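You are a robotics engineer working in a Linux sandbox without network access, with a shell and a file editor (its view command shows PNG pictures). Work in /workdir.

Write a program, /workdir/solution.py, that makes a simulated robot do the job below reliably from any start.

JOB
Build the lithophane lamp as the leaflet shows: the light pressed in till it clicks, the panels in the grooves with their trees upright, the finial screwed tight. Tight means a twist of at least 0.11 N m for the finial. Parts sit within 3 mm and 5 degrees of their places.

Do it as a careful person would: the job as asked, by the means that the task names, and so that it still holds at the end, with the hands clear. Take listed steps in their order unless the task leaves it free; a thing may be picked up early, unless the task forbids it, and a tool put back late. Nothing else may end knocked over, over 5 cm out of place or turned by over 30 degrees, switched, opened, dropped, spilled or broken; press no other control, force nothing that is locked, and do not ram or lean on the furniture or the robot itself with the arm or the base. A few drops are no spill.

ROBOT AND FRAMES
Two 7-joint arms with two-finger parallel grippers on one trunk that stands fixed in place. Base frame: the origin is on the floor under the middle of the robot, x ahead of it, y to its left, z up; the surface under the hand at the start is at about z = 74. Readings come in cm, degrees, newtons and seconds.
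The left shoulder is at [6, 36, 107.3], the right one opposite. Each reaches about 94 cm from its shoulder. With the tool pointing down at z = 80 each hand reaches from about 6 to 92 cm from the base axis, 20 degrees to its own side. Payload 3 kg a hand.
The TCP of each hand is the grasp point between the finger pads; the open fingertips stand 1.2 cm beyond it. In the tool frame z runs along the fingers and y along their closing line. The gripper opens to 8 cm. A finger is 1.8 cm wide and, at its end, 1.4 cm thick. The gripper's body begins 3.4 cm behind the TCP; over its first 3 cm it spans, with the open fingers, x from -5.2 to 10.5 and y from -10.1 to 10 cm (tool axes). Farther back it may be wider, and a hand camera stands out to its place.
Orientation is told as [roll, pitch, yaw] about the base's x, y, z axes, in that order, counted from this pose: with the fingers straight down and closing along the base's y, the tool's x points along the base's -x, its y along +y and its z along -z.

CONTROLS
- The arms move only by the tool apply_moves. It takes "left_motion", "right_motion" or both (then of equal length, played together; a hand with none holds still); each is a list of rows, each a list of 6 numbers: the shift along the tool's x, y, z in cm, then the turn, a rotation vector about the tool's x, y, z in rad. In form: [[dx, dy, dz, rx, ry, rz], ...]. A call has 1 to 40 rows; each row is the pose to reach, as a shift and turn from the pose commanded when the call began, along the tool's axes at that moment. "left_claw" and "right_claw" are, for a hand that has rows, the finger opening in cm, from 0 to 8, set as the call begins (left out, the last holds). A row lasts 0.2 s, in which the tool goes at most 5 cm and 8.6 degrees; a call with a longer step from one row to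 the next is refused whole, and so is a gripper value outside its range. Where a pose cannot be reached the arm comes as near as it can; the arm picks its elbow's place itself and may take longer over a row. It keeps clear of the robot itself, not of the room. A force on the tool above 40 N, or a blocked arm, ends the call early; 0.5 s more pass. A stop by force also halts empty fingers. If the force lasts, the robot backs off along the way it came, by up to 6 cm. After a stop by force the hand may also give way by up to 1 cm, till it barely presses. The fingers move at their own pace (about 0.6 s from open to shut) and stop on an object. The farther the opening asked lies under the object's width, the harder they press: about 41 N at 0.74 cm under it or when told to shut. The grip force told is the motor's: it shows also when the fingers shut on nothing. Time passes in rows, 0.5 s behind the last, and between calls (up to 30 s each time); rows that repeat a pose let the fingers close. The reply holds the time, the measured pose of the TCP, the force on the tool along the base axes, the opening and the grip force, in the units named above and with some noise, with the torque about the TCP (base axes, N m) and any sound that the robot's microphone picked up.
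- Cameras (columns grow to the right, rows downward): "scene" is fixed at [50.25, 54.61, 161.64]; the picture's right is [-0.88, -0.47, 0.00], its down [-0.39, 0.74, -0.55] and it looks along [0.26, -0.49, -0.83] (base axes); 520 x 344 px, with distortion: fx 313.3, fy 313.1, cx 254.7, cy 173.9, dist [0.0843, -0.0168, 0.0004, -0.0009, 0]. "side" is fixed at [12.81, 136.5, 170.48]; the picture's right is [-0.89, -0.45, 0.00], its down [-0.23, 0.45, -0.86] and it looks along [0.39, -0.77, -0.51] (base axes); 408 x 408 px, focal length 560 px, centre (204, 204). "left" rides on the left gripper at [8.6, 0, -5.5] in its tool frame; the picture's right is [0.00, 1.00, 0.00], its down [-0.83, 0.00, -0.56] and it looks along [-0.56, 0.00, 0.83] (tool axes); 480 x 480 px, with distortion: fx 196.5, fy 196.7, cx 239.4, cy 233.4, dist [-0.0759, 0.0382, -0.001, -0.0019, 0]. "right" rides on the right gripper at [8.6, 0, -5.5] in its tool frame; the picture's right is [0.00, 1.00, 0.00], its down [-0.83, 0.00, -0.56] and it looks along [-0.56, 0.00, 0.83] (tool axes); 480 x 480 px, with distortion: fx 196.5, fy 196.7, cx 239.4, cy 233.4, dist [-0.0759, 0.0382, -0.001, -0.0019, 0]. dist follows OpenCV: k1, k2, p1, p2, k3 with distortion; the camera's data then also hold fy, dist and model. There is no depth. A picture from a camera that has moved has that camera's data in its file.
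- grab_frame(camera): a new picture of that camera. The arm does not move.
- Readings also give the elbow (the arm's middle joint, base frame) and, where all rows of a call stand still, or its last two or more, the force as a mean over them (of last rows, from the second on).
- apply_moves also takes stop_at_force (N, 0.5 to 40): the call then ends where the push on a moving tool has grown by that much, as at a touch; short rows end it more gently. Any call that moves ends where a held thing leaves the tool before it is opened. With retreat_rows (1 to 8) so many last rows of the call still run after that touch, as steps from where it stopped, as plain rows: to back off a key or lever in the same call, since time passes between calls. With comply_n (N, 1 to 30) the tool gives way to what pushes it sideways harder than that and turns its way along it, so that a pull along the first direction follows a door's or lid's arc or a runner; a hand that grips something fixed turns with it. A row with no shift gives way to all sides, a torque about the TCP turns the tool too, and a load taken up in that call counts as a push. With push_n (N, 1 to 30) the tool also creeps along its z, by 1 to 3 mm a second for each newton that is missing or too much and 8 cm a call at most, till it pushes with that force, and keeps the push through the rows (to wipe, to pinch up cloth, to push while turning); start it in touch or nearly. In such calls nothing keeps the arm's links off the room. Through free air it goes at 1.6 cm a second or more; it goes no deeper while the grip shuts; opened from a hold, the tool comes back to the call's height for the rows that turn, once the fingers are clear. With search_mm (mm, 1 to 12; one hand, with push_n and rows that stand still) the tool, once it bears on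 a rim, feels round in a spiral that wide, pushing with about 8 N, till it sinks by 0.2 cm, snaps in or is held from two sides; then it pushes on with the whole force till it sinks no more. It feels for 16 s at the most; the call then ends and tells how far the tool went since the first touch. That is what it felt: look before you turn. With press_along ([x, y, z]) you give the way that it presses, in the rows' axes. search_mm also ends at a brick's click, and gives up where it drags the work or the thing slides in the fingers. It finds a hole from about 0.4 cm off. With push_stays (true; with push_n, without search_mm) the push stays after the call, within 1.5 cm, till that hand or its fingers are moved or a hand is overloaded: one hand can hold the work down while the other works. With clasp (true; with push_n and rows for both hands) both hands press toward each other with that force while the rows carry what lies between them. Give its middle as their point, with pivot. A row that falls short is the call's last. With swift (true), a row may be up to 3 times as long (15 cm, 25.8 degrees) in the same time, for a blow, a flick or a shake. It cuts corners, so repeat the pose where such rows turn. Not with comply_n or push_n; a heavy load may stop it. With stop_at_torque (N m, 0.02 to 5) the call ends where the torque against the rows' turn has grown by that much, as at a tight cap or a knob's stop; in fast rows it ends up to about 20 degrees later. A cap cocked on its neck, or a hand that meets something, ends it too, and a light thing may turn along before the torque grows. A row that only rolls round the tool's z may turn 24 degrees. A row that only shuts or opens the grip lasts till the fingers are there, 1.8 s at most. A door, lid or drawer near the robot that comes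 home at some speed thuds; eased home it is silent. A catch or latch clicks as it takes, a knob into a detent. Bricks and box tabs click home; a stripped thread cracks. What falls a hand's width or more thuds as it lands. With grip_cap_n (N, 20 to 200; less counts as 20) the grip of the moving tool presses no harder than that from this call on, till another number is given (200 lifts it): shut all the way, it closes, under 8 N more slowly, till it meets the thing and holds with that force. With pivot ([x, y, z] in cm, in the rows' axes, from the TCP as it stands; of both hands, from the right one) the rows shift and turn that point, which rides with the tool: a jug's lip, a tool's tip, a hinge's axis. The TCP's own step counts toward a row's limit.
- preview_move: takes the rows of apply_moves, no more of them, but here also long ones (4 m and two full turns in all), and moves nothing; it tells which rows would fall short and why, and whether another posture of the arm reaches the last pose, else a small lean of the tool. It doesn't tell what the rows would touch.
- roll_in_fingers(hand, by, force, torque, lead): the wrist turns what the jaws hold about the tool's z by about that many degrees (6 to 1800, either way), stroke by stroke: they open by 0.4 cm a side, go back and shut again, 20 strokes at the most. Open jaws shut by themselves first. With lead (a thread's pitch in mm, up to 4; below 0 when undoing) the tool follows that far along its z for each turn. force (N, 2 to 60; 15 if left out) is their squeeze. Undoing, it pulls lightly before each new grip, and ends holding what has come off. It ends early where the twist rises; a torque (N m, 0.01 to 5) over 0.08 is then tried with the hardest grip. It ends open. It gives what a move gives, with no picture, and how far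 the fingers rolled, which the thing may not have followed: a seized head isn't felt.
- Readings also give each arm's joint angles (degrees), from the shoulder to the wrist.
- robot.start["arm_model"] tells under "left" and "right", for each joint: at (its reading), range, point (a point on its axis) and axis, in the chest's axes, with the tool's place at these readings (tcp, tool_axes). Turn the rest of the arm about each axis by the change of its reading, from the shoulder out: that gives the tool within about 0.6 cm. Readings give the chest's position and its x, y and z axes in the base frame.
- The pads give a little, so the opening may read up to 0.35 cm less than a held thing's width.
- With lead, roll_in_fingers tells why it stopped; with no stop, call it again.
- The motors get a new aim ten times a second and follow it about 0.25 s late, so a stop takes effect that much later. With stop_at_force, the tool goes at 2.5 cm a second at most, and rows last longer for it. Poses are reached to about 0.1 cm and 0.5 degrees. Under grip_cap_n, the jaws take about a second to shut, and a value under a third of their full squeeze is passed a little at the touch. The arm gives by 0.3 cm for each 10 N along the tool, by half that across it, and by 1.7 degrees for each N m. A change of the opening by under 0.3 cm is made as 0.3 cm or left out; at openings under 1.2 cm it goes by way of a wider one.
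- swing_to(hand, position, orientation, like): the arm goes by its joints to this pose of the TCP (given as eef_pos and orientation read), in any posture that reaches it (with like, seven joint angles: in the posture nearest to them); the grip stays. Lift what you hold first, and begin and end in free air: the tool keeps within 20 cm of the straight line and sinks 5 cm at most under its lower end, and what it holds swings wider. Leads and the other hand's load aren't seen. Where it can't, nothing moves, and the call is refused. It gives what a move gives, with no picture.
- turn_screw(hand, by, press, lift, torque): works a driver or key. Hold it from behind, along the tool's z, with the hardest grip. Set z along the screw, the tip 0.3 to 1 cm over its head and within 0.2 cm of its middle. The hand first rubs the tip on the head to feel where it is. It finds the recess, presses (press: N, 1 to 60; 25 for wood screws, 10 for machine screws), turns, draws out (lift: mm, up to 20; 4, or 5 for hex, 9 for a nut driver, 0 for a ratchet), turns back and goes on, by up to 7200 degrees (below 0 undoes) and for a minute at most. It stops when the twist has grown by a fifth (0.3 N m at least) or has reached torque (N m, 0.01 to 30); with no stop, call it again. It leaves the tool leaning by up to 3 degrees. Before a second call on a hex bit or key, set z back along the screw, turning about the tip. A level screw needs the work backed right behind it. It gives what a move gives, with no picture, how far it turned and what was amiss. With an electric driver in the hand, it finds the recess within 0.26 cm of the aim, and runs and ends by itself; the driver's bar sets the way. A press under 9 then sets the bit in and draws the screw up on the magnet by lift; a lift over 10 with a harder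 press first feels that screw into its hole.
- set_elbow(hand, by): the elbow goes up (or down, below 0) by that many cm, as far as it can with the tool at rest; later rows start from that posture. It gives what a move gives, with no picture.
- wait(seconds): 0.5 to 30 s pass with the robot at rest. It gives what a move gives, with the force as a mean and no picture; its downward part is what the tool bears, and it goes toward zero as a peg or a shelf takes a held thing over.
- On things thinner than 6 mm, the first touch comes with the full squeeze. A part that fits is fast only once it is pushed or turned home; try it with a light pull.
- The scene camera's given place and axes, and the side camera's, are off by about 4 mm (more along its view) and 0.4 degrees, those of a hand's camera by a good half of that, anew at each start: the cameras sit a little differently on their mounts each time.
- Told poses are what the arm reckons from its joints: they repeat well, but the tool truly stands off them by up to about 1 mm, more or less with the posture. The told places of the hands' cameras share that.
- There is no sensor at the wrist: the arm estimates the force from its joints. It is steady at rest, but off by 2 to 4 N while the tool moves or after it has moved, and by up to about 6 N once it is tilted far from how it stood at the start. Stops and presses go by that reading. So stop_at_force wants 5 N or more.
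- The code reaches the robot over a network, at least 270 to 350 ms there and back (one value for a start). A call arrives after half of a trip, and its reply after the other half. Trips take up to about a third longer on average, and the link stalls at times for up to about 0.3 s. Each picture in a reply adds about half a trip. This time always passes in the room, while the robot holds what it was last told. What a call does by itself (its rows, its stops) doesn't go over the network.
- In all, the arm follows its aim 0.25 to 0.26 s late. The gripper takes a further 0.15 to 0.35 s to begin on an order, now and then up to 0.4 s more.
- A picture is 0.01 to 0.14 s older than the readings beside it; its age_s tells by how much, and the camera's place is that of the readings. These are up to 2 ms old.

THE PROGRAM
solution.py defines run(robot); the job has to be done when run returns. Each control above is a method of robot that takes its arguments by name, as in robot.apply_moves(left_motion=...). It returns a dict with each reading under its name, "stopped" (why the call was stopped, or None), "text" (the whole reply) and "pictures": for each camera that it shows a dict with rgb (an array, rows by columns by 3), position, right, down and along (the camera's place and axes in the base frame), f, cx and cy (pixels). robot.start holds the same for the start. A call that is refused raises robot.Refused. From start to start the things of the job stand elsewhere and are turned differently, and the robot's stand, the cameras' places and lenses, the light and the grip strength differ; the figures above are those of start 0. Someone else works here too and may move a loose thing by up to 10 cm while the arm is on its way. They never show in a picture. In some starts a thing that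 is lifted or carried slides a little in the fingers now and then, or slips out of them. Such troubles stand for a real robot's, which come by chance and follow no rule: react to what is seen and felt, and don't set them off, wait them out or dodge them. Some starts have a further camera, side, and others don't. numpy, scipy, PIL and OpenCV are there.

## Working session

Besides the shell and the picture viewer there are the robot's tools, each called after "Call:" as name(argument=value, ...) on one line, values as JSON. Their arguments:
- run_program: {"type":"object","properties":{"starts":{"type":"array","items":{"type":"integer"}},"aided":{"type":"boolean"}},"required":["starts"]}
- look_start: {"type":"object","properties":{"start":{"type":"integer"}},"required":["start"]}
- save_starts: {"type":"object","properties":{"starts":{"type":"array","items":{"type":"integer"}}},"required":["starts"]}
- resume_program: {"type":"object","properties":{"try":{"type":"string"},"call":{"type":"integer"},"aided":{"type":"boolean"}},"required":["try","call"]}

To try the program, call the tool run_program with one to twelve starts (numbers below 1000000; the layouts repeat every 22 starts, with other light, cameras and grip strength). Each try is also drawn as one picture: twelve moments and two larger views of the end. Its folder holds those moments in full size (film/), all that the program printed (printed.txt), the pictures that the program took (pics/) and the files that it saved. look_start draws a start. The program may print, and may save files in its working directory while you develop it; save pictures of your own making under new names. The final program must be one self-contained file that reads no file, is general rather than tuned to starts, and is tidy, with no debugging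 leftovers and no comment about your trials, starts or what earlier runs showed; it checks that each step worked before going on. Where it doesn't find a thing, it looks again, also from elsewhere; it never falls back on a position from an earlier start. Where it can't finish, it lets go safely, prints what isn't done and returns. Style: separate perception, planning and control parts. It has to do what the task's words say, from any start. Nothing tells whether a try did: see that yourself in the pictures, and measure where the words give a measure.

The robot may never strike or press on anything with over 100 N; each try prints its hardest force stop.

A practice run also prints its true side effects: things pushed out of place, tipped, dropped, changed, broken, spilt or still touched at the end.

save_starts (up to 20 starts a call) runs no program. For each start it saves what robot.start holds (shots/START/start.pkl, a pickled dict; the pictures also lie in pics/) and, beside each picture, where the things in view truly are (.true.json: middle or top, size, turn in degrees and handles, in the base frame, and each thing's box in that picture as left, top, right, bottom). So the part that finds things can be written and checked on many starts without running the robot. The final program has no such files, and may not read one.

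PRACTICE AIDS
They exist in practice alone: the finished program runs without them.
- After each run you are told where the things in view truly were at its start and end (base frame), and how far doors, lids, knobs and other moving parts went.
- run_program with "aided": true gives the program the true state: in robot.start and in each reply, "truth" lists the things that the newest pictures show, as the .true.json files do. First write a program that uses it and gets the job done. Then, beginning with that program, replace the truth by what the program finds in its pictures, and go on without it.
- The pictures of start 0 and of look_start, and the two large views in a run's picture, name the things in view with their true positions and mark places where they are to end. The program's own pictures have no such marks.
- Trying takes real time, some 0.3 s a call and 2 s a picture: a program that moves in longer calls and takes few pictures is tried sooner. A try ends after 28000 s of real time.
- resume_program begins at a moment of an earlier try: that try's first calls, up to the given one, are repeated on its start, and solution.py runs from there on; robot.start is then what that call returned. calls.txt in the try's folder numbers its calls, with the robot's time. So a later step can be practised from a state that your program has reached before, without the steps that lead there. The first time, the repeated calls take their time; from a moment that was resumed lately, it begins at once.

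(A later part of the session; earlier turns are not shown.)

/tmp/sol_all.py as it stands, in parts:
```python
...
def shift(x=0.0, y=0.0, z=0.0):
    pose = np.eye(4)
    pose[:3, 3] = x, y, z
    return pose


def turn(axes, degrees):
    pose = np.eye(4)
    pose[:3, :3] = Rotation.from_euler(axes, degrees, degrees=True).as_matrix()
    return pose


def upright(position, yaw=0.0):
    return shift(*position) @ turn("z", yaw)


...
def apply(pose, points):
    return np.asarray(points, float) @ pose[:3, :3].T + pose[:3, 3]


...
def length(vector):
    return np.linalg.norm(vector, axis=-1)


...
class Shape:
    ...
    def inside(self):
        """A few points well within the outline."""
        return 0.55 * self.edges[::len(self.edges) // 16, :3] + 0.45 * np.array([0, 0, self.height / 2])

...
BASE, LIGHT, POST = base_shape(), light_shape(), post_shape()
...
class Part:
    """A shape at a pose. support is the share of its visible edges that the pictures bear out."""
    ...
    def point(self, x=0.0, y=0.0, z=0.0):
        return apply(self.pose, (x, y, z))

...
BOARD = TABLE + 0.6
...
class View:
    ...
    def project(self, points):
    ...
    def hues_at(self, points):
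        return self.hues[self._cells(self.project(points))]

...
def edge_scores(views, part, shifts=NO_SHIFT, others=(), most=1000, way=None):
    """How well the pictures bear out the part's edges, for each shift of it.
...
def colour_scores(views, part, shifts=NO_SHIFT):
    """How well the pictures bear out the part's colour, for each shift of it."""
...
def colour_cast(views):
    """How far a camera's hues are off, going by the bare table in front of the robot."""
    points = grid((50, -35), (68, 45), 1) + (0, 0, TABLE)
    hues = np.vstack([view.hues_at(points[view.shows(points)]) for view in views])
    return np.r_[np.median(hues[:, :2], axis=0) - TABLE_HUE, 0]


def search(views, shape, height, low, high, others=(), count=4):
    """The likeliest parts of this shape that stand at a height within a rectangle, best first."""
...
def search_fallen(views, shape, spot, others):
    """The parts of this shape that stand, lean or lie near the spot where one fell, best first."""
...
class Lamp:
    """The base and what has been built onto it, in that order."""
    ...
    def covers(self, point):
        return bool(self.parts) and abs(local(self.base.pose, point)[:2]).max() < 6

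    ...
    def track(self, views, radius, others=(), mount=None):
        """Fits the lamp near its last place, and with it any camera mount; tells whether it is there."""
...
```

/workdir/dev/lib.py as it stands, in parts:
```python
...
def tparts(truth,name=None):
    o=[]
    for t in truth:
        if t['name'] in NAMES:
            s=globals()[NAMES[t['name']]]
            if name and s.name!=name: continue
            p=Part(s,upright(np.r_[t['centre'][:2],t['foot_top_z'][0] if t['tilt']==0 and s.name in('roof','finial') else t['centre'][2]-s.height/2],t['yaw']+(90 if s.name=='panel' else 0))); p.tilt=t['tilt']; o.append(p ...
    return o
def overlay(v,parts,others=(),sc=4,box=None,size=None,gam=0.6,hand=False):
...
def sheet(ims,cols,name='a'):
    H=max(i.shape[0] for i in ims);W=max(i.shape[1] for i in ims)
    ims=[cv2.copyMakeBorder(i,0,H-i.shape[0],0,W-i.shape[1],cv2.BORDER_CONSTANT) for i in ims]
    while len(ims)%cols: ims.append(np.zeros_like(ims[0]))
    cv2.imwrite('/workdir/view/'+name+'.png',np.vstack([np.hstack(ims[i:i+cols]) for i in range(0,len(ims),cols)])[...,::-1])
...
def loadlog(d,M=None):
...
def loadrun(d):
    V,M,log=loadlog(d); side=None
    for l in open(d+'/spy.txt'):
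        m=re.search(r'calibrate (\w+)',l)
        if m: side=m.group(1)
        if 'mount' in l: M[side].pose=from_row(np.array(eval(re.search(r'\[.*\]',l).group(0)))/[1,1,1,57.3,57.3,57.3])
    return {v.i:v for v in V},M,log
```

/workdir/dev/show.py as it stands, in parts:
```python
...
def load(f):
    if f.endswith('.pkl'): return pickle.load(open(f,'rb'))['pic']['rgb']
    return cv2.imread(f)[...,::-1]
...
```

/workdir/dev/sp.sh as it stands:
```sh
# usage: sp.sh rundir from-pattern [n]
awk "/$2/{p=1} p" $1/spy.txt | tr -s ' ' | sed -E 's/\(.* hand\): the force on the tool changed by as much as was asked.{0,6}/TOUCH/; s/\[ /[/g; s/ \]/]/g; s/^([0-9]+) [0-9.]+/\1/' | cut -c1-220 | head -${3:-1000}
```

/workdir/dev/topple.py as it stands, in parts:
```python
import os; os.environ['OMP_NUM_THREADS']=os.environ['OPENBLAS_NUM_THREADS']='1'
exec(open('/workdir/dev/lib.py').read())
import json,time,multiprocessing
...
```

Call:
run_program(starts=[374014,41,42,43], aided=true)

```text
start 374014: the program ran to its end; ended at 1519 s after 546 calls; force stops 0; side effects: none; picture: runs/045_start374014/film.png
truly, at the start (base frame, cm): lamp base middle [79.5, 13.0, 75.2], turned -89.0 degrees; grooved post middle [73.6, -18.7, 79.6], turned -100.0 degrees; picture panel middle [73.1, -7.9, 78.6], turned -100.0 degrees; grooved post middle [81.8, -20.1, 79.6], turned -100.0 degrees; picture panel middle [77.4, -8.7, 78.6], turned -100.0 degrees; grooved post middle [72.1, -26.5, 79.6], turned -100.0 degrees; picture panel middle [81.7, -9.5, 78.6], turned -100.0 degrees; grooved post middle [80.4, -28.0, 79.6], turned -100.0 degrees; picture panel middle [86.0, -10.2, 78.6], turned -100.0 degrees; lamp roof middle [83.0, 43.4, 76.9], turned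 -90.0 degrees; puck light middle [87.5, 28.4, 75.6], turned -90.0 degrees; finial middle [78.5, 28.4, 76.1], turned -90.0 degrees; lamp panel board middle [78.0, -17.4, 75.2], turned -100.0 degrees; orange t-shirt middle [81.1, -47.2, 77.6], its own corners (two of the hem, then the upper outer ends) [[81.6, -55.1, 74.5], [80.7, -47.9, 74.5], [90.9, -42.2, 74.5], [73.4, -52.6, 74.5]], the middle of its top edge [83.4, -38.8, 74.9], 21% lying open; laundry bin middle [82.0, -47.5, 78.2], turned 0.0 degrees; lamp roof board middle [83.0, 37.4, 74.3], turned -90.0 degrees
truly, at the end (base frame, cm): lamp base middle [56.1, 4.0, 75.2], turned -85.0 degrees; grooved post middle [51.7, 7.7, 80.2], turned 94.0 degrees; picture panel middle [55.8, 8.0, 80.4], turned 4.0 degrees; grooved post middle [60.4, 0.4, 80.2], turned -86.0 degrees; picture panel middle [60.0, 4.3, 80.4], turned -86.0 degrees; grooved post middle [59.7, 8.4, 80.2], turned 4.0 degrees; picture panel middle [52.1, 3.8, 80.4], turned -86.0 degrees; grooved post middle [52.4, -0.3, 80.2], turned 4.0 degrees; picture panel middle [56.4, 0.1, 80.4], turned 4.0 degrees; lamp roof middle [56.1, 4.0, 86.8], turned -86.0 degrees; puck light middle [56.1, 4.0, 76.2], turned -97.0 degrees; finial middle [56.1, 4.0, 89.9], turned -116.0 degrees; lamp panel board middle [78.1, -17.1, 75.2], turned -100.0 degrees; orange t-shirt middle [81.1, -47.2, 77.6], its own corners (two of the hem, then the upper outer ends) [[81.6, -55.1, 74.5], [80.7, -47.9, 74.5], [90.9, -42.2, 74.5], [73.4, -52.6, 74.5]], the middle of its top edge [83.4, -38.8, 74.9], 21% lying open; lamp roof board middle [83.0, 37.4, 74.3], turned -90.0 degrees; laundry bin middle [82.0, -47.5, 78.2], turned 0.0 degrees
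put the light in: test drop
put the posts in: test drop
put the posts in: the post has to be gripped anew
put the posts in: test drop
put the posts in: the post has to be gripped anew
REFUSED apply_moves the rows must be a list of 1 to 40 entries
put the posts in: the robot refused: the rows must be a list of 1 to 40 entries
REFUSED apply_moves the rows must be a list of 1 to 40 entries
put the posts in: the robot refused: the rows must be a list of 1 to 40 entries
REFUSED apply_moves the rows must be a list of 1 to 40 entries
put the posts in: the robot refused: the rows must be a list of 1 to 40 entries
REFUSED apply_moves the rows must be a list of 1 to 40 entries
put the posts in: the robot refused: the rows must be a list of 1 to 40 entries
REFUSED apply_moves the rows must be a list of 1 to 40 entries
put the posts in: the robot refused: the rows must be a list of 1 to 40 entries
put the panels in: test drop
put the roof on: test drop
start the finial on its stud: test drop
The lamp is built.

start 41: the program ran to its end; ended at 1424 s after 485 calls; force stops 0; side effects: none; picture: runs/045_start41/film.png
truly, at the start (base frame, cm): lamp base middle [78.4, 12.2, 75.2], turned -79.0 degrees; grooved post middle [73.9, -16.7, 79.6], turned -96.0 degrees; picture panel middle [72.6, -6.0, 78.6], turned -96.0 degrees; grooved post middle [82.3, -17.6, 79.6], turned -96.0 degrees; picture panel middle [77.0, -6.5, 78.6], turned -96.0 degrees; grooved post middle [73.1, -24.7, 79.6], turned -96.0 degrees; picture panel middle [81.4, -6.9, 78.6], turned -96.0 degrees; grooved post middle [81.5, -25.5, 79.6], turned -96.0 degrees; picture panel middle [85.7, -7.4, 78.6], turned -96.0 degrees; lamp roof middle [80.3, 43.4, 76.9], turned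 -94.0 degrees; puck light middle [83.6, 28.1, 75.6], turned -94.0 degrees; finial middle [74.7, 28.8, 76.1], turned -94.0 degrees; lamp panel board middle [78.3, -15.2, 75.2], turned -96.0 degrees; lamp roof board middle [79.8, 37.4, 74.3], turned -94.0 degrees; orange t-shirt middle [81.1, -47.2, 77.6], its own corners (two of the hem, then the upper outer ends) [[81.6, -55.1, 74.5], [80.7, -47.9, 74.5], [90.9, -42.2, 74.5], [73.4, -52.6, 74.5]], the middle of its top edge [83.4, -38.8, 74.9], 21% lying open; laundry bin middle [82.0, -47.5, 78.2], turned 0.0 degrees
truly, at the end (base frame, cm): lamp base middle [56.1, 3.9, 75.2], turned -137.0 degrees; grooved post middle [55.8, -1.7, 80.2], turned -48.0 degrees; picture panel middle [59.1, 6.6, 80.4], turned -48.0 degrees; grooved post middle [50.4, 4.2, 80.2], turned -48.0 degrees; picture panel middle [58.8, 1.0, 80.4], turned -138.0 degrees; grooved post middle [61.7, 3.7, 80.2], turned -48.0 degrees; picture panel middle [53.4, 6.9, 80.4], turned -138.0 degrees; grooved post middle [56.4, 9.6, 80.2], turned -48.0 degrees; picture panel middle [53.1, 1.3, 80.4], turned -48.0 degrees; lamp roof middle [56.1, 4.0, 86.8], turned -138.0 degrees; puck light middle [56.1, 3.9, 76.2], turned -173.0 degrees; finial middle [56.1, 4.0, 89.9], turned -171.0 degrees; lamp roof board middle [79.8, 37.4, 74.3], turned -94.0 degrees; orange t-shirt middle [81.1, -47.2, 77.6], its own corners (two of the hem, then the upper outer ends) [[81.6, -55.1, 74.5], [80.7, -47.9, 74.5], [90.9, -42.2, 74.5], [73.4, -52.6, 74.5]], the middle of its top edge [83.4, -38.8, 74.9], 21% lying open; lamp panel board middle [78.2, -15.2, 75.2], turned -95.0 degrees; laundry bin middle [82.0, -47.5, 78.2], turned 0.0 degrees
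put the light in: test drop
put the posts in: test drop
put the posts in: no hand can get there
put the posts in: no hand can get at the post
put the posts in: no hand can get at the post
put the posts in: the post has to be gripped anew
put the posts in: the post is not where it was
put the panels in: test drop
put the roof on: test drop
start the finial on its stud: test drop
The lamp is built.

start 42: the program ran to its end; ended at 1297 s after 457 calls; force stops 0; side effects: none; picture: runs/045_start42/film.png
truly, at the start (base frame, cm): lamp base middle [79.0, 12.0, 75.2], turned -83.0 degrees; grooved post middle [74.9, -20.7, 79.6], turned -93.0 degrees; picture panel middle [73.1, -10.1, 78.6], turned -93.0 degrees; grooved post middle [83.3, -21.2, 79.6], turned -93.0 degrees; picture panel middle [77.5, -10.3, 78.6], turned -93.0 degrees; grooved post middle [74.5, -28.7, 79.6], turned -93.0 degrees; picture panel middle [81.9, -10.6, 78.6], turned -93.0 degrees; grooved post middle [82.9, -29.1, 79.6], turned -93.0 degrees; picture panel middle [86.3, -10.8, 78.6], turned -93.0 degrees; lamp roof middle [83.5, 42.5, 76.9], turned -94.0 degrees; puck light middle [86.9, 27.2, 75.6], turned -94.0 degrees; finial middle [77.9, 27.8, 76.1], turned -94.0 degrees; lamp panel board middle [79.2, -18.9, 75.2], turned -93.0 degrees; orange t-shirt middle [81.1, -47.2, 77.6], its own corners (two of the hem, then the upper outer ends) [[81.5, -55.1, 74.5], [80.7, -47.9, 74.5], [90.9, -42.3, 74.5], [73.4, -52.7, 74.5]], the middle of its top edge [83.3, -38.8, 74.9], 21% lying open; laundry bin middle [82.0, -47.5, 78.2], turned 0.0 degrees
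truly, at the end (base frame, cm): lamp base middle [56.3, 4.0, 75.2], turned -115.0 degrees; grooved post middle [54.4, 9.4, 80.2], turned -26.0 degrees; picture panel middle [58.0, 7.6, 80.4], turned -26.0 degrees; grooved post middle [51.0, 2.1, 80.2], turned -116.0 degrees; picture panel middle [59.9, 2.3, 80.4], turned -116.0 degrees; grooved post middle [61.6, 5.9, 80.2], turned -26.0 degrees; picture panel middle [52.7, 5.8, 80.4], turned -116.0 degrees; grooved post middle [58.2, -1.3, 80.2], turned -116.0 degrees; picture panel middle [54.6, 0.4, 80.4], turned -26.0 degrees; lamp roof middle [56.3, 4.0, 86.8], turned -116.0 degrees; puck light middle [56.3, 4.0, 76.2], turned -134.0 degrees; finial middle [56.3, 4.0, 89.9], turned -147.0 degrees; lamp panel board middle [79.2, -18.8, 75.2], turned -93.0 degrees; orange t-shirt middle [81.1, -47.2, 77.6], its own corners (two of the hem, then the upper outer ends) [[81.5, -55.1, 74.5], [80.7, -47.9, 74.5], [90.9, -42.3, 74.5], [73.4, -52.7, 74.5]], the middle of its top edge [83.3, -38.8, 74.9], 21% lying open; lamp roof board middle [83.0, 36.5, 74.3], turned -94.0 degrees; laundry bin middle [82.0, -47.5, 78.2], turned 0.0 degrees
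put the light in: test drop
put the posts in: test drop
put the posts in: test drop
put the panels in: test drop
put the roof on: test drop
start the finial on its stud: test drop
The lamp is built.

start 43: the program ran to its end; ended at 1142 s after 448 calls; force stops 0; side effects: none; picture: runs/045_start43/film.png
truly, at the start (base frame, cm): lamp base middle [81.0, 9.5, 75.2], turned -89.0 degrees; grooved post middle [73.9, -17.2, 79.6], turned -96.0 degrees; picture panel middle [72.6, -6.5, 78.6], turned -96.0 degrees; grooved post middle [82.3, -18.0, 79.6], turned -96.0 degrees; picture panel middle [77.0, -6.9, 78.6], turned -96.0 degrees; grooved post middle [73.1, -25.1, 79.6], turned -96.0 degrees; picture panel middle [81.4, -7.4, 78.6], turned -96.0 degrees; grooved post middle [81.5, -26.0, 79.6], turned -96.0 degrees; picture panel middle [85.7, -7.8, 78.6], turned -96.0 degrees; lamp roof middle [76.8, 41.8, 76.9], turned -80.0 degrees; puck light middle [83.8, 27.8, 75.6], turned -80.0 degrees; finial middle [74.9, 26.3, 76.1], turned -80.0 degrees; lamp roof board middle [77.8, 35.9, 74.3], turned -80.0 degrees; lamp panel board middle [78.3, -15.6, 75.2], turned -96.0 degrees
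truly, at the end (base frame, cm): lamp base middle [56.0, 3.9, 75.2], turned -89.0 degrees; grooved post middle [59.9, 8.0, 80.2], turned 1.0 degrees; picture panel middle [72.6, -6.5, 78.6], turned -96.0 degrees; grooved post middle [60.0, 0.0, 80.2], turned -88.0 degrees; picture panel middle [77.0, -6.9, 78.6], turned -96.0 degrees; grooved post middle [52.0, 7.9, 80.2], turned 91.0 degrees; picture panel middle [81.4, -7.4, 78.6], turned -96.0 degrees; grooved post middle [53.4, -20.4, 74.9], turned 118.0 degrees; picture panel middle [85.7, -7.8, 78.6], turned -96.0 degrees; lamp roof middle [76.8, 41.8, 76.9], turned -80.0 degrees; puck light middle [56.0, 3.9, 76.2], turned -92.0 degrees; finial middle [74.9, 26.3, 76.1], turned -80.0 degrees; lamp roof board middle [77.8, 35.9, 74.3], turned -80.0 degrees; lamp panel board middle [78.3, -15.6, 75.2], turned -96.0 degrees; orange t-shirt middle [81.1, -47.8, 77.6], its own corners (two of the hem, then the upper outer ends) [[81.8, -55.7, 74.5], [80.8, -48.5, 74.5], [90.9, -42.7, 74.5], [73.6, -53.5, 74.5]], the middle of its top edge [83.2, -39.4, 74.9], 20% lying open; laundry bin middle [82.1, -48.1, 78.2], turned 1.0 degrees
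put the light in: test drop
put the posts in: test drop
put the posts in: the post is not where it was
put the posts in: the part slipped out of the fingers
put the posts in: test drop
put the posts in: the post has to be gripped anew
REFUSED apply_moves the rows must be a list of 1 to 40 entries
put the posts in: the robot refused: the rows must be a list of 1 to 40 entries
put the posts in: the post has to be gripped anew
put the posts in: the part slipped out of the fingers
REFUSED apply_moves the rows must be a list of 1 to 40 entries
put the posts in: the robot refused: the rows must be a list of 1 to 40 entries
REFUSED apply_moves the rows must be a list of 1 to 40 entries
put the posts in: the robot refused: the rows must be a list of 1 to 40 entries
put the posts in: the post does not go in
REFUSED apply_moves the rows must be a list of 1 to 40 entries
put the posts in: the robot refused: the rows must be a list of 1 to 40 entries
REFUSED apply_moves the rows must be a list of 1 to 40 entries
put the posts in: the robot refused: the rows must be a list of 1 to 40 entries
REFUSED apply_moves the rows must be a list of 1 to 40 entries
put the posts in: the robot refused: the rows must be a list of 1 to 40 entries
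REFUSED apply_moves the rows must be a list of 1 to 40 entries
put the posts in: the robot refused: the rows must be a list of 1 to 40 entries
Not done: put the posts in; put the panels in; put the roof on; start the finial on its stud; screw the finial tight
```

```bash
cd /workdir; cat > /tmp/a.py <<'E'
import pickle,sys,re
for d in ('045_start374014','045_start43'):
    log=pickle.load(open('/workdir/runs/'+d+'/log.pkl','rb')); last=None; c=0
    for i,(n,k,o) in enumerate(log):
        if isinstance(o,str):
            c+=1
            if c>2: continue
            for j in (i-2,i-1):
                p=log[j][2]
                if isinstance(p,dict) and 'right_eef_pos' in p: print(d,j,p['right_eef_pos'],p['right_orientation'],p['right_joint angles'],len(log[j][1].get('right_motion',[])),[l[:230] for l in p['text'].split('\n') if 'reach' in l or 'short' in l])
            print('  refused',i,len(k.get('right_motion',[])))
        elif o.get('truth'):
            b=[t['centre'] for t in o['truth'] if t['name']=='laundry bin']
            if b and b!=last: print(d,i,'bin',b); last=b
E
python /tmp/a.py; grep -n "##\|  !" runs/045_start43/spy.txt | tr -s ' ' | sed -E 's/^[0-9]+://; s/\(.* hand\): the force on the tool changed by as much as was asked.{0,6}/TOUCH/' | cut -c1-150 | sed -n 9,75p
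```

```text
045_start374014 0 bin [[82.0, -47.5, 78.2]]
045_start374014 246 [49.94, -30.93, 102.07] [0.0, -0.2, 0.3] [-55.3, -28.5, 59.4, 141.2, 29.1, 57.7, -16.0] 0 ['left hand out of reach, approached as far as the arm can: row 4 (row 4: the arm would meet the other arm; short by 0.6 cm and 1.0 degrees)']
045_start374014 247 [49.94, -30.92, 102.07] [0.0, -0.2, 0.3] [-55.3, -28.5, 59.4, 141.2, 29.1, 57.7, -16.0] 0 ['left hand out of reach, approached as far as the arm can: row 2 (row 2: the arm would meet the other arm; short by 0.6 cm and 1.0 degrees)']
  refused 248 0
045_start374014 278 [50.06, -30.96, 101.93] [0.0, 0.0, 0.1] [-118.3, 23.7, 126.4, 141.5, -23.1, 55.4, 24.1] 0 ['left hand out of reach, approached as far as the arm can: row 1 (row 1: the arm would meet the other arm; short by 3.0 cm and 6.0 degrees)']
045_start374014 279 [50.06, -30.96, 101.93] [0.0, 0.0, 0.1] [-118.3, 23.7, 126.4, 141.5, -23.1, 55.4, 24.1] 0 ['left hand out of reach, approached as far as the arm can: row 2 (row 2: the arm would meet the other arm; short by 0.6 cm and 1.0 degrees)']
  refused 280 0
045_start43 2 bin [[82.0, -47.5, 78.2]]
045_start43 129 bin [[82.0, -47.6, 78.2]]
045_start43 158 bin [[82.0, -47.9, 78.2]]
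045_start43 159 bin [[82.1, -48.1, 78.2]]
045_start43 236 [50.04, -30.99, 102.01] [0.0, 0.3, 0.0] [8.0, -14.0, -1.5, 142.1, -0.4, 52.2, 6.8] 0 ['left hand out of reach, approached as far as the arm can: row 5 (row 5: the arm would meet the other arm; short by 0.6 cm and 1.0 degrees)']
045_start43 237 [50.04, -30.99, 102.01] [0.0, 0.3, 0.0] [8.0, -14.0, -1.5, 142.1, -0.4, 52.2, 6.8] 0 ['left hand out of reach, approached as far as the arm can: row 2 (row 2: the arm would meet the other arm; short by 0.6 cm and 1.0 degrees)']
  refused 238 0
045_start43 331 [50.06, -30.98, 102.03] [0.0, 0.2, 0.0] [27.1, -15.0, -20.2, 142.1, -6.4, 52.4, 11.4] 0 ['left hand out of reach, approached as far as the arm can: row 1 (row 1: the arm would meet the other arm; short by 2.9 cm and 6.0 degrees)']
045_start43 332 [50.06, -30.98, 102.03] [0.0, 0.2, 0.1] [27.1, -15.0, -20.2, 142.1, -6.4, 52.4, 11.4] 0 ['left hand out of reach, approached as far as the arm can: row 2 (row 2: the arm would meet the other arm; short by 0.6 cm and 1.0 degrees)']
  refused 333 0
83 198.2 ## click True 1.55 [-11.6 2.4 23.5]
120 288.7 ## measure post [ 73.15 -25.01 79.6 ] s0.32 err [ 0.05 0.09 -0. ] yaw 0.4 lean 0.0/0
127 304.4 ## trouble put the posts in test drop
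137 322.5 ## found post [ 71.8 -30.96 77.34] s0.29 err [0. 0.14 0.14] yaw -1.5 lean 72.1/74
141 359.6 ## measure post [ 71.8 -30.96 77.34] s0.29 err [0. 0.14 0.14] yaw -1.5 lean 72.1/74
141 359.6 ## trouble put the posts in the post is not where it was
150 380.6 ## found post [ 71.81 -30.93 77.25] s0.32 err [0.01 0.17 0.05] yaw 36.3 lean 72.7/74
154 417.7 ## measure post [ 72.05 -28.91 76.63] s0.19 err [ 0.25 2.19 -0.57] yaw 36.1 lean 72.2/74
162 444.1 ! [72.04, -28.93, 89.89] [0.9, -0.6, -1.2] 6 (right hand): the held thing left the tool; the commanded pose is now the thud 
162 444.1 ## trouble put the posts in the part slipped out of the fingers
172 463.3 ## found post [ 76.17 -30.23 75.56] s0.23 err [0.07 0.07 0.06] yaw -40.1 lean 90.0/90
176 500.6 ## measure post [ 73.93 -17.04 79.59] s0.31 err [ 0.03 0.16 -0.01] yaw 0.4 lean 0.0/0
185 524.5 ## aim post [59.91 8.18 81.34] s0.00 err [-0.09 0.18 -0.56] yaw -0.6 lean 0.1/0
187 527.9 ## sunk 1.106
193 540.5 ## check post [59.95 8.26 80.23] s0.25 err [0.05 0.16 0.03] yaw 0.5 lean 0.0/0 0.045
197 551.7 ## measure post [ 81.54 -25.82 79.58] s0.34 err [ 0.04 0.18 -0.02] yaw 0.5 lean 0.1/0
204 567.7 ## trouble put the posts in test drop
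214 585.7 ## found post [ 81.01 -30.57 75.88] s0.19 err [ 0.11 0.13 -0.02] yaw 2.5 lean 103.0/103
218 624.6 ## measure post [ 80.98 -30.57 76.04] s0.27 err [0.08 0.13 0.14] yaw -14.4 lean 102.7/103
227 653.2 ## trouble put the posts in the post has to be gripped anew
229 662.3 ! [50.87, -5.8, 97.76] [1.1, 0.1, -0.2] REACH
230 663.3 ! [50.88, -5.75, 97.77] [1.2, -0.4, -0.6] REACH
232 665.2 ! [50.88, -5.75, 97.77] [1.3, -0.4, -0.6] REACH
233 665.2 ## measure post [ 53.78 -20.67 75.22] s0.21 err [-0.22 0.33 0.32] yaw -0.0 lean 91.2/90
234 669.2 ! [50.88, -5.75, 97.77] [1.2, -0.3, -0.6] REACH
235 670.7 ! [50.88, -5.75, 97.77] [1.2, -0.4, -0.6] REACH
236 674.0 ! [50.9, -6.34, 97.05] [1.0, 0.0, -0.4] REACH
237 675.2 ! [50.89, -6.34, 97.05] [1.0, 0.0, -0.5] REACH
238 675.2 ## trouble put the posts in the robot refused: the rows must be a list of 1 to 40 entries
244 692.2 ## measure post [ 76.07 -30.2 75.63] s0.36 err [-0.03 0.1 0.13] yaw 6.2 lean 90.2/90
253 719.0 ! [54.98, -22.69, 77.97] [-0.3, 0.3, -0.8] 5 TOUCH
254 721.1 ## trouble put the posts in the post has to be gripped anew
260 735.7 ## measure post [ 54.06 -20.88 76.54] s0.29 err [ 0.06 0.22 -0.16] yaw 0.1 lean 87.1/90
270 764.8 ## aim post [51.89 8.01 81.27] s0.00 err [-0.01 0.01 -0.53] yaw -0.5 lean 0.3/2
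271 768.4 ! [51.97, 7.24, 84.15] [1.3, -0.6, -1.0] 13 TOUCH
272 768.4 ## sunk 1.198
278 781.4 ## check post [51.91 8.02 80.21] s0.28 err [-0.09 0.12 0.01] yaw -0.0 lean 0.3/0 0.066
282 791.0 ## measure post [ 82.29 -17.86 79.61] s0.34 err [-0.01 0.14 0.01] yaw 0.6 lean 0.0/0
291 814.2 ## aim post [60.06 0.13 81.41] s0.00 err [-0.04 0.13 -0.49] yaw 0.3 lean 0.1/0
293 817.7 ## sunk 1.134
299 830.2 ## check post [60.06 0.07 80.23] s0.28 err [0.06 0.07 0.03] yaw 0.1 lean 0.2/0 0.047
301 842.3 ! [50.76, -6.58, 97.62] [-0.4, -0.4, -1.7] REACH
302 843.3 ! [50.76, -6.54, 97.65] [0.3, 0.0, -0.3] REACH
304 845.2 ! [50.76, -6.54, 97.64] [0.3, 0.0, -0.3] REACH
305 845.2 ## measure post [ 53.71 -20.67 75.38] s0.19 err [-0.29 0.33 0.48] yaw 1.0 lean 88.3/90
313 870.6 ! [50.34, -22.55, 79.34] [1.2, -0.1, -1.7] 4 (right hand): the held thing left the tool; the commanded pose is now the 
313 870.6 ## trouble put the posts in the part slipped out of the fingers
323 890.7 ## found post [ 53.42 -20.57 74.89] s0.28 err [ 0.02 0.03 -0.01] yaw 34.1 lean 90.2/90
325 929.7 ! [50.75, -6.7, 97.77] [0.2, 0.4, -0.3] REACH
326 930.7 ! [50.77, -6.69, 97.77] [-0.2, 0.0, -0.8] REACH
328 932.6 ! [50.77, -6.69, 97.77] [-0.2, -0.1, -0.8] REACH
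329 932.6 ## measure post [ 53.23 -20.46 75.04] s0.21 err [-0.17 0.14 0.14] yaw 33.9 lean 91.1/90
330 936.6 ! [50.77, -6.69, 97.77] [-0.2, 0.0, -0.8] REACH
331 938.2 ! [50.81, -6.79, 97.65] [-0.5, 0.0, -0.1] REACH
332 939.5 ! [50.81, -6.78, 97.65] [-0.5, 0.0, -0.1] REACH
333 939.5 ## trouble put the posts in the robot refused: the rows must be a list of 1 to 40 entries
334 941.8 ! [50.78, -6.79, 97.65] [0.2, 0.1, 0.1] REACH
336 943.7 ! [50.78, -6.79, 97.64] [0.2, 0.0, 0.1] REACH
337 943.7 ## measure post [ 53.25 -20.5 74.97] s0.21 err [-0.15 0.1 0.07] yaw 34.0 lean 93.7/90
338 947.9 ! [50.78, -6.79, 97.64] [0.2, 0.1, 0.1] REACH
339 949.4 ! [50.78, -6.79, 97.64] [0.2, 0.1, 0.1] REACH
340 950.6 ! [50.78, -6.79, 97.64] [0.2, 0.1, 0.2] REACH
341 950.6 ## trouble put the posts in the robot refused: the rows must be a list of 1 to 40 entries
342 953.1 ! [50.78, -6.79, 97.64] [0.2, 0.1, 0.2] REACH
344 955.1 ! [50.78, -6.79, 97.64] [0.2, 0.1, 0.1] REACH
345 955.1 ## measure post [ 53.19 -20.53 74.98] s0.20 err [-0.21 0.07 0.08] yaw 33.6 lean 86.9/90
359 997.8 ## aim post [52.02 -0.17 81.34] s0.00 err [ 0.02 -0.37 -0.06] yaw -0.0 lean 0.1/1
```

```bash
cd /workdir; cat > /tmp/a.py <<'E'
exec(open('/workdir/dev/lib.py').read())
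V,M,log=loadrun('runs/045_start43')
ks=[k for k in V if 128<k<=154]; print(ks)
F=search_fallen([V[k] for k in ks[:4]],POST,np.array([73.1,-25.1,BOARD]),[]); p=F[0]; print(p.point(),p.point(z=10),p.support)
for k in ks: print(k,edge_scores([V[k]],p),colour_scores([V[k]],p))
sheet([overlay(V[k],[p],size=400,gam=.7) for k in (ks[1],ks[3],ks[4],ks[5],ks[-2],ks[-1])],3)
E
python /tmp/a.py; grep -n "##\|  !" runs/045_start43/spy.txt | tr -s ' ' | sed -E 's/^[0-9]+://; s/\(.* hand\): the force on the tool changed by as much as was asked.{0,6}/TOUCH/' | cut -c1-150 | sed -n 75,82p;  grep -n "##\|  !" runs/045_start41/spy.txt | tr -s ' ' | sed -E 's/^[0-9]+://; s/\(.* hand\): the force on the tool changed by as much as was asked.{0,6}/TOUCH/' | cut -c1-150 | grep -v "aim\|sunk" | sed -n 7,36p
```

```text
[131, 133, 135, 137, 139, 141, 144, 146, 148, 150, 152, 154]
[ 81.467 -25.777  74.442] [ 81.532 -25.906  84.441] 0.2556027739946671
131 [0.2] [0.425]
133 [0.27] [0.488]
135 [0.313] [0.63]
137 [0.188] [0.338]
139 [0.014] [0.453]
141 [0.189] [0.302]
144 [0.224] [0.437]
146 [0.274] [0.568]
148 [0.186] [0.529]
150 [0.179] [0.292]
152 [-0.02] [0.176]
154 [0.192] [0.319]
359 997.8 ## aim post [52.02 -0.17 81.34] s0.00 err [ 0.02 -0.37 -0.06] yaw -0.0 lean 0.1/1
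360 999.3 ! [52.05, -1.1, 85.76] [3.3, 1.0, 0.9] 4 TOUCH
361 999.3 ## sunk -0.627
364 1004.1 ## aim post [52.03 -0.16 81.36] s0.00 err [ 0.03 -0.46 -0.04] yaw -0.1 lean 0.2/1
365 1005.5 ! [52.06, -0.99, 85.79] [1.7, 0.2, 0.7] 3 TOUCH
366 1005.5 ## sunk -0.619
369 1010.2 ## aim post [52.02 -0.02 81.38] s0.00 err [ 0.02 -0.42 -0.02] yaw 0.0 lean 0.3/1
370 1011.7 ! [52.04, -0.82, 85.78] [2.0, 0.0, -2.2] 3 TOUCH
82 198.0 ## click True 1.3 [-10.8 1.4 20. ]
119 290.1 ## measure post [ 73.07 -24.71 79.68] s0.30 err [-0.03 -0.01 0.08] yaw 0.1 lean 0.1/0
136 330.6 ## check post [59.99 8.06 80.29] s0.23 err [-0.01 0.06 0.09] yaw 0.0 lean 0.1/0 0.033
140 339.7 ## measure post [ 73.91 -16.75 79.67] s0.30 err [ 0.01 -0.05 0.07] yaw -0.0 lean 0.1/0
147 355.8 ## trouble put the posts in test drop
157 373.8 ## found post [ 84.11 -17.81 79.68] s0.27 err [ 0.61 -0.11 -0.02] yaw 3.9 lean 9.9/16
161 410.8 ## measure post [ 83.42 -17.81 79.72] s0.33 err [-0.08 -0.11 0.02] yaw 0.6 lean 16.7/16
161 410.8 ## trouble put the posts in no hand can get there
165 420.2 ## measure post [ 81.4 -25.57 79.7 ] s0.34 err [-0.1 -0.07 0.1 ] yaw 0.3 lean 0.1/0
182 459.8 ## check post [51.89 8.06 80.28] s0.28 err [-0.11 0.06 0.08] yaw -0.8 lean 0.1/0 0.046
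182 459.8 ## trouble put the posts in no hand can get at the post
190 476.8 ## found post [ 83.63 -17.71 79.73] s0.26 err [ 0.13 -0.01 0.03] yaw -0.6 lean 14.0/16
190 476.8 ## trouble put the posts in no hand can get at the post
198 522.6 ## found post [ 77.45 -16.81 77.97] s0.26 err [-0.05 -0.01 0.17] yaw -0.3 lean 67.1/67
202 560.4 ## measure post [ 77.42 -16.56 77.67] s0.30 err [-0.08 0.24 -0.13] yaw 6.4 lean 61.8/67
210 586.2 ! [55.6, -21.02, 75.88] [0.1, 1.6, 0.7] 11 TOUCH
211 588.6 ## trouble put the posts in the post has to be gripped anew
216 599.6 ## measure post [ 54. -21. 74.9] s0.30 err [-0.2 0. 0. ] yaw 0.0 lean 90.0/90
216 599.6 ## trouble put the posts in the post is not where it was
224 618.2 ## found post [ 54.2 -21.11 74.99] s0.18 err [-0. -0.11 0.09] yaw 0.2 lean 90.0/90
228 657.4 ## measure post [ 54.26 -21.11 75.21] s0.32 err [ 0.06 -0.11 0.31] yaw 0.2 lean 91.1/90
247 705.4 ## check post [59.97 0.05 80.25] s0.28 err [-0.03 -0.05 0.05] yaw 0.5 lean 0.2/0 0.074
251 715.4 ## measure post [ 83.73 -17.57 79.74] s0.31 err [0.03 0.03 0.04] yaw 6.0 lean 18.5/19
269 758.8 ## check post [51.88 -0.03 80.28] s0.30 err [-0.12 -0.13 0.08] yaw -0.5 lean 0.1/0 0.025
273 768.2 ## measure panel [72.28 -6.13 78.65] s0.33 err [-0.02 -0.03 0.05] yaw 0.3 lean 0.1/0
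290 807.0 ## check panel [55.95 8.04 80.48] s0.20 err [-0.05 -0.06 0.08] yaw -0.1 lean 0.1/0 0.075
294 817.0 ## measure panel [76.65 -6.52 78.7 ] s0.31 err [-0.05 -0.02 0.1 ] yaw 0.2 lean 0.1/0
301 832.2 ## trouble put the panels in test drop
310 848.3 ## found panel [76.7 -6.44 78.68] s0.24 err [ 0. -0.04 0.08] yaw 0.5 lean 0.2/0
314 885.7 ## measure panel [76.7 -6.43 78.68] s0.29 err [ 0. -0.03 0.08] yaw 0.5 lean 0.0/0
```

View /workdir/view/a.png

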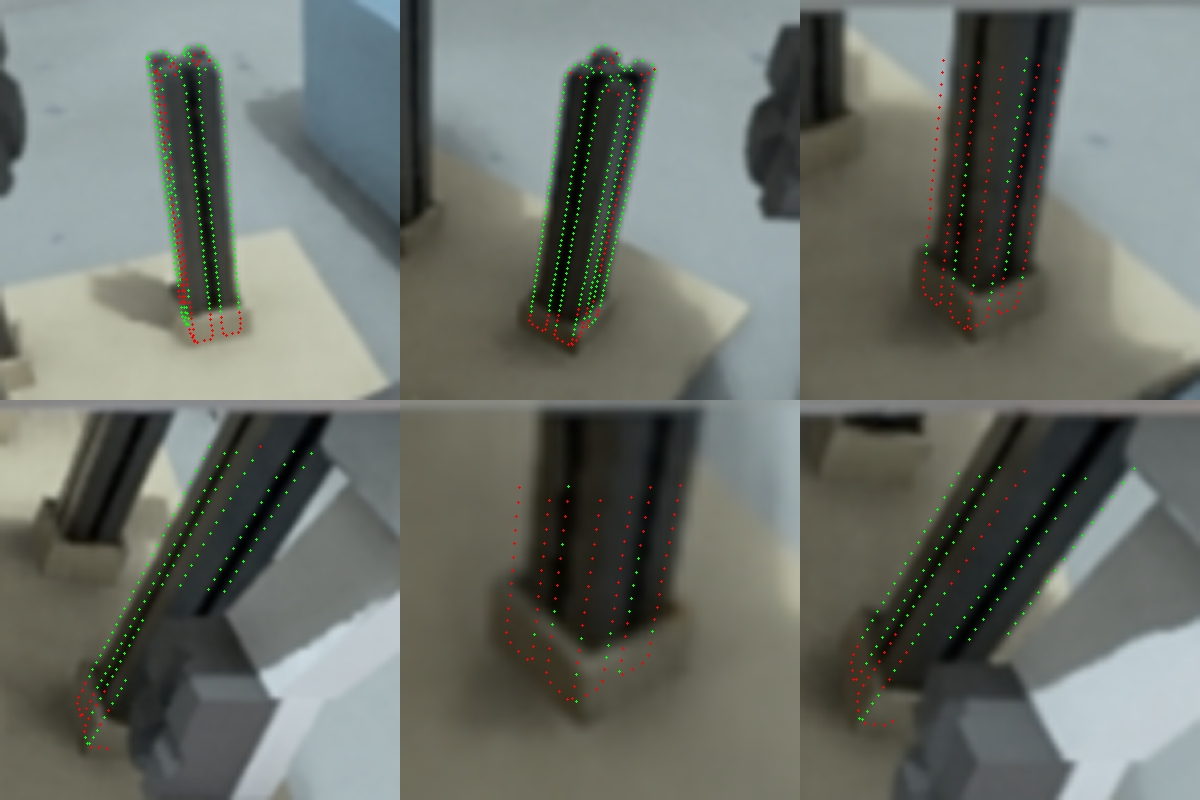

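```bash
cd /workdir; cat > /tmp/a.py <<'E'
exec(open('/workdir/dev/lib.py').read())
V,M,log=loadrun('runs/045_start43')
ks=[k for k in V if 128<k<=154]
O=[p for p in tparts(V[133].truth) if p.tilt==0]
F=search_fallen([V[k] for k in ks[:4]],POST,np.array([73.1,-25.1,BOARD]),O); p=F[0]; print(p.point(),p.point(z=10),p.support)
for k in ks: print(k,edge_scores([V[k]],p),colour_scores([V[k]],p))
ims=[overlay(V[k],[p],size=400,gam=.7) for k in (ks[1],ks[4],ks[5],ks[-2],ks[-1])]
W,M,log=loadrun('runs/045_start41')
q=Part(POST,upright((54.2,-21,74.9),[t['yaw'] for t in W[216].truth if t['name']=='grooved post' and t['tilt']==90][0]+90)@turn('y',90)@shift(z=-5))
for k in (214,216,226,228): print(k,edge_scores([W[k]],q),colour_scores([W[k]],q),np.median(W[k].hues_at(apply(q.pose,POST.inside())),axis=0))
ims+=[overlay(W[k],[q],size=400,gam=1) for k in (214,216)]
for k in (358,361):
    t=min((t for t in V[k].truth if t['name']=='grooved post'),key=lambda t:length(np.array(t['centre'])-(52,0,82))); print(t)
    ims.append(overlay(V[k],tparts([t]),size=400,gam=.7))
sheet(ims,3)
E
python /tmp/a.py; sh dev/sp.sh runs/045_start43 '^345' 22
```

```text
345 ## measure post [53.19 -20.53 74.98] s0.20 err [-0.21 0.07 0.08] yaw 33.6 lean 86.9/90
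354 insert
357 watch_held
358 post [51.97 0.06 83.36] s0.06 err [-0.03 -0.34 0.46] yaw -0.4 lean 0.5/1
358 lamp [56.01 3.95 75.14] s0.32 err [0.01 0.05 -0.06] yaw -0.0 lean 0.1/0
359 ## aim post [52.02 -0.17 81.34] s0.00 err [0.02 -0.37 -0.06] yaw -0.0 lean 0.1/1
360 ! [52.05, -1.1, 85.76] [3.3, 1.0, 0.9] 4 TOUCH
360 watch_held
361 post [52.03 -0.3 80.66] s0.08 err [0.03 -0.6 -0.74] yaw -0.4 lean 0.1/1
361 lamp [56.02 3.94 75.15] s0.32 err [0.02 0.04 -0.05] yaw -0.0 lean 0.2/0
361 ## sunk -0.627
362 watch_held
363 post [52.04 -0.2 83.22] s0.08 err [0.04 -0.5 0.82] yaw -0.2 lean 1.4/1
363 lamp [56.02 3.94 75.15] s0.32 err [0.02 0.04 -0.05] yaw -0.1 lean 0.2/0
364 ## aim post [52.03 -0.16 81.36] s0.00 err [0.03 -0.46 -0.04] yaw -0.1 lean 0.2/1
365 ! [52.06, -0.99, 85.79] [1.7, 0.2, 0.7] 3 TOUCH
365 watch_held
366 post [52.04 -0.18 81.82] s0.10 err [0.04 -0.48 0.42] yaw 0.2 lean 1.6/0
366 lamp [56.01 3.95 75.16] s0.32 err [0.01 0.05 -0.04] yaw -0.0 lean 0.3/0
366 ## sunk -0.619
367 watch_held
368 post [51.99 -0.22 81.46] s0.07 err [-0.01 -0.52 -0.84] yaw 0.2 lean 1.0/0Traceback (most recent call last):
  File "/tmp/a.py", line 5, in <module>
    F=search_fallen([V[k] for k in ks[:4]],POST,np.array([73.1,-25.1,BOARD]),O); p=F[0]; print(p.point(),p.point(z=10),p.support)
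                                                                                   ~^^^
IndexError: list index out of range
```

View /workdir/view/a.png

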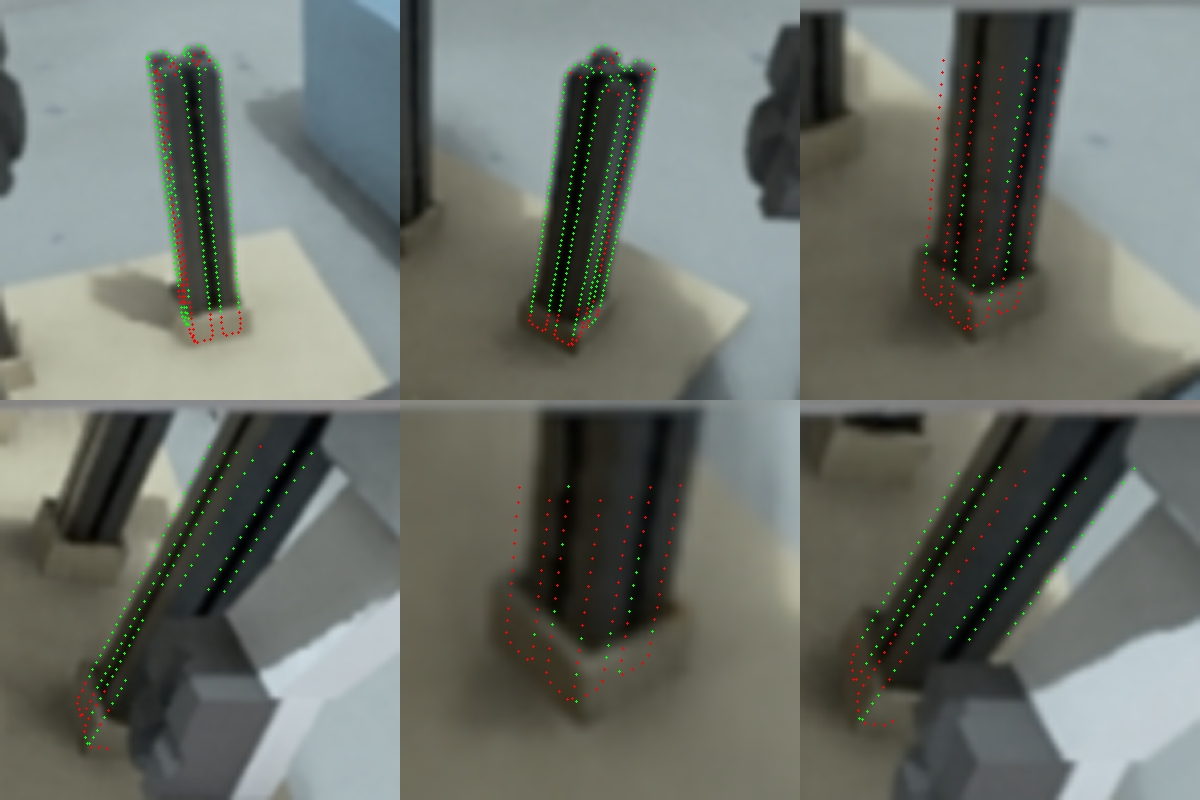

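```bash
cd /workdir; cat >> dev/lib.py <<'E'
def loadrun(d):
    V,M,log=loadlog(d)
    if os.path.exists(d+'/mounts.pkl'):
        for h,m in pickle.load(open(d+'/mounts.pkl','rb')).items(): M[h].pose,M[h].cast=m.pose,m.cast
    else:
        M['right'].cast=colour_cast(V[:3]); M['left'].cast=colour_cast(V[3:6])
        for l in open(d+'/spy.txt'):
            m=re.search(r'^(\d+) \S+ calibrate (\w+)',l)
            if m:
                vs=[v for v in V if v.i>int(m.group(1))][:7]; L=Lamp(); L.parts=tparts(vs[0].truth,'base'); L.parts+=[p for p in tparts(vs[0].truth,'light') if L.covers(p.point())]
                L.track(vs,1,(),M[m.group(2)])
        pickle.dump(M,open(d+'/mounts.pkl','wb'))
    return {v.i:v for v in V},M,log
def crop(v,pt,r=100,size=400,gam=.7):
    c=np.clip(v.project(np.array(pt,float)).astype(int),r,480-r)
    return np.ascontiguousarray(cv2.resize((255*(v.image[c[1]-r:c[1]+r,c[0]-r:c[0]+r]/255)**gam).astype(np.uint8),(size,size),interpolation=cv2.INTER_CUBIC)[::-1,::-1])
E
cat > /tmp/a.py <<'E'
exec(open('/workdir/dev/lib.py').read())
V,M,log=loadrun('runs/045_start43')
ks=[k for k in V if 128<k<=154]
O=[p for p in tparts(V[133].truth) if p.tilt==0]
F=search_fallen([V[k] for k in ks[:4]],POST,np.array([73.1,-25.1,BOARD]),O); p=F[0]; print(p.point(),p.point(z=10),p.support)
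for k in ks: print(k,edge_scores([V[k]],p),colour_scores([V[k]],p),np.median(V[k].hues_at(apply(p.pose,POST.inside())),axis=0)-M['right'].cast)
ims=[overlay(V[k],[p],size=400,gam=.7) for k in (ks[1],ks[4],ks[5],ks[-2],ks[-1])]
W,M,log=loadrun('runs/045_start41')
q=Part(POST,upright((54.2,-21,74.9),[t['yaw'] for t in W[216].truth if t['name']=='grooved post' and t['tilt']==90][0]+90)@turn('y',90)@shift(z=-5))
for k in (214,216,226,228): print(k,edge_scores([W[k]],q),colour_scores([W[k]],q),np.median(W[k].hues_at(apply(q.pose,POST.inside())),axis=0)-M['right'].cast)
ims+=[overlay(W[k],[q],size=400,gam=1) for k in (214,216)]
for k in (358,361):
    t=min((t for t in V[k].truth if t['name']=='grooved post'),key=lambda t:length(np.array(t['centre'])-(52,0,82))); print(t)
    ims.append(overlay(V[k],tparts([t]),size=400,gam=.7))
sheet(ims,3)
E
python /tmp/a.py
```

```text
[ 72.426 -26.192  76.015] [ 71.19  -35.761  78.643] 0.2890857948833799
131 [0.305] [0.069] [-0.001 -0.001 -0.021]
133 [0.257] [0.084] [ 0.002 -0.001 -0.09 ]
135 [0.353] [0.381] [-0.005 -0.009 -0.808]
137 [0.206] [0.46] [-0.008 -0.021 -1.02 ]
139 [0.18] [0.553] [ 0.052  0.073 -1.967]
141 [0.088] [0.48] [ 0.047  0.073 -1.585]
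144 [0.257] [0.098] [ 0.    -0.003 -0.111]
146 [0.222] [0.365] [-0.001 -0.008 -0.713]
148 [0.362] [0.472] [-0.008 -0.011 -1.   ]
150 [0.296] [0.582] [ 0.015  0.014 -1.537]
152 [0.181] [0.5] [ 0.036  0.053 -1.873]
154 [0.13] [0.455] [ 0.047  0.055 -1.778]
214 [0.254] [0.365] [-0.008 -0.008 -0.746]
216 [0.249] [0.077] [ 0.003  0.001 -0.053]
226 [0.234] [0.37] [-0.002 -0.01  -0.779]
228 [0.169] [0.12] [ 0.    -0.003 -0.229]
{'name': 'grooved post', 'centre': [52.0, 0.4, 82.9], 'size': [1.8, 1.8, 10.0], 'yaw': 91.0, 'tilt': 1, 'foot_top_z': [77.9, 88.0]}
{'name': 'grooved post', 'centre': [52.0, 0.3, 81.4], 'size': [1.8, 1.8, 10.0], 'yaw': 91.0, 'tilt': 1, 'foot_top_z': [76.4, 86.4]}
```

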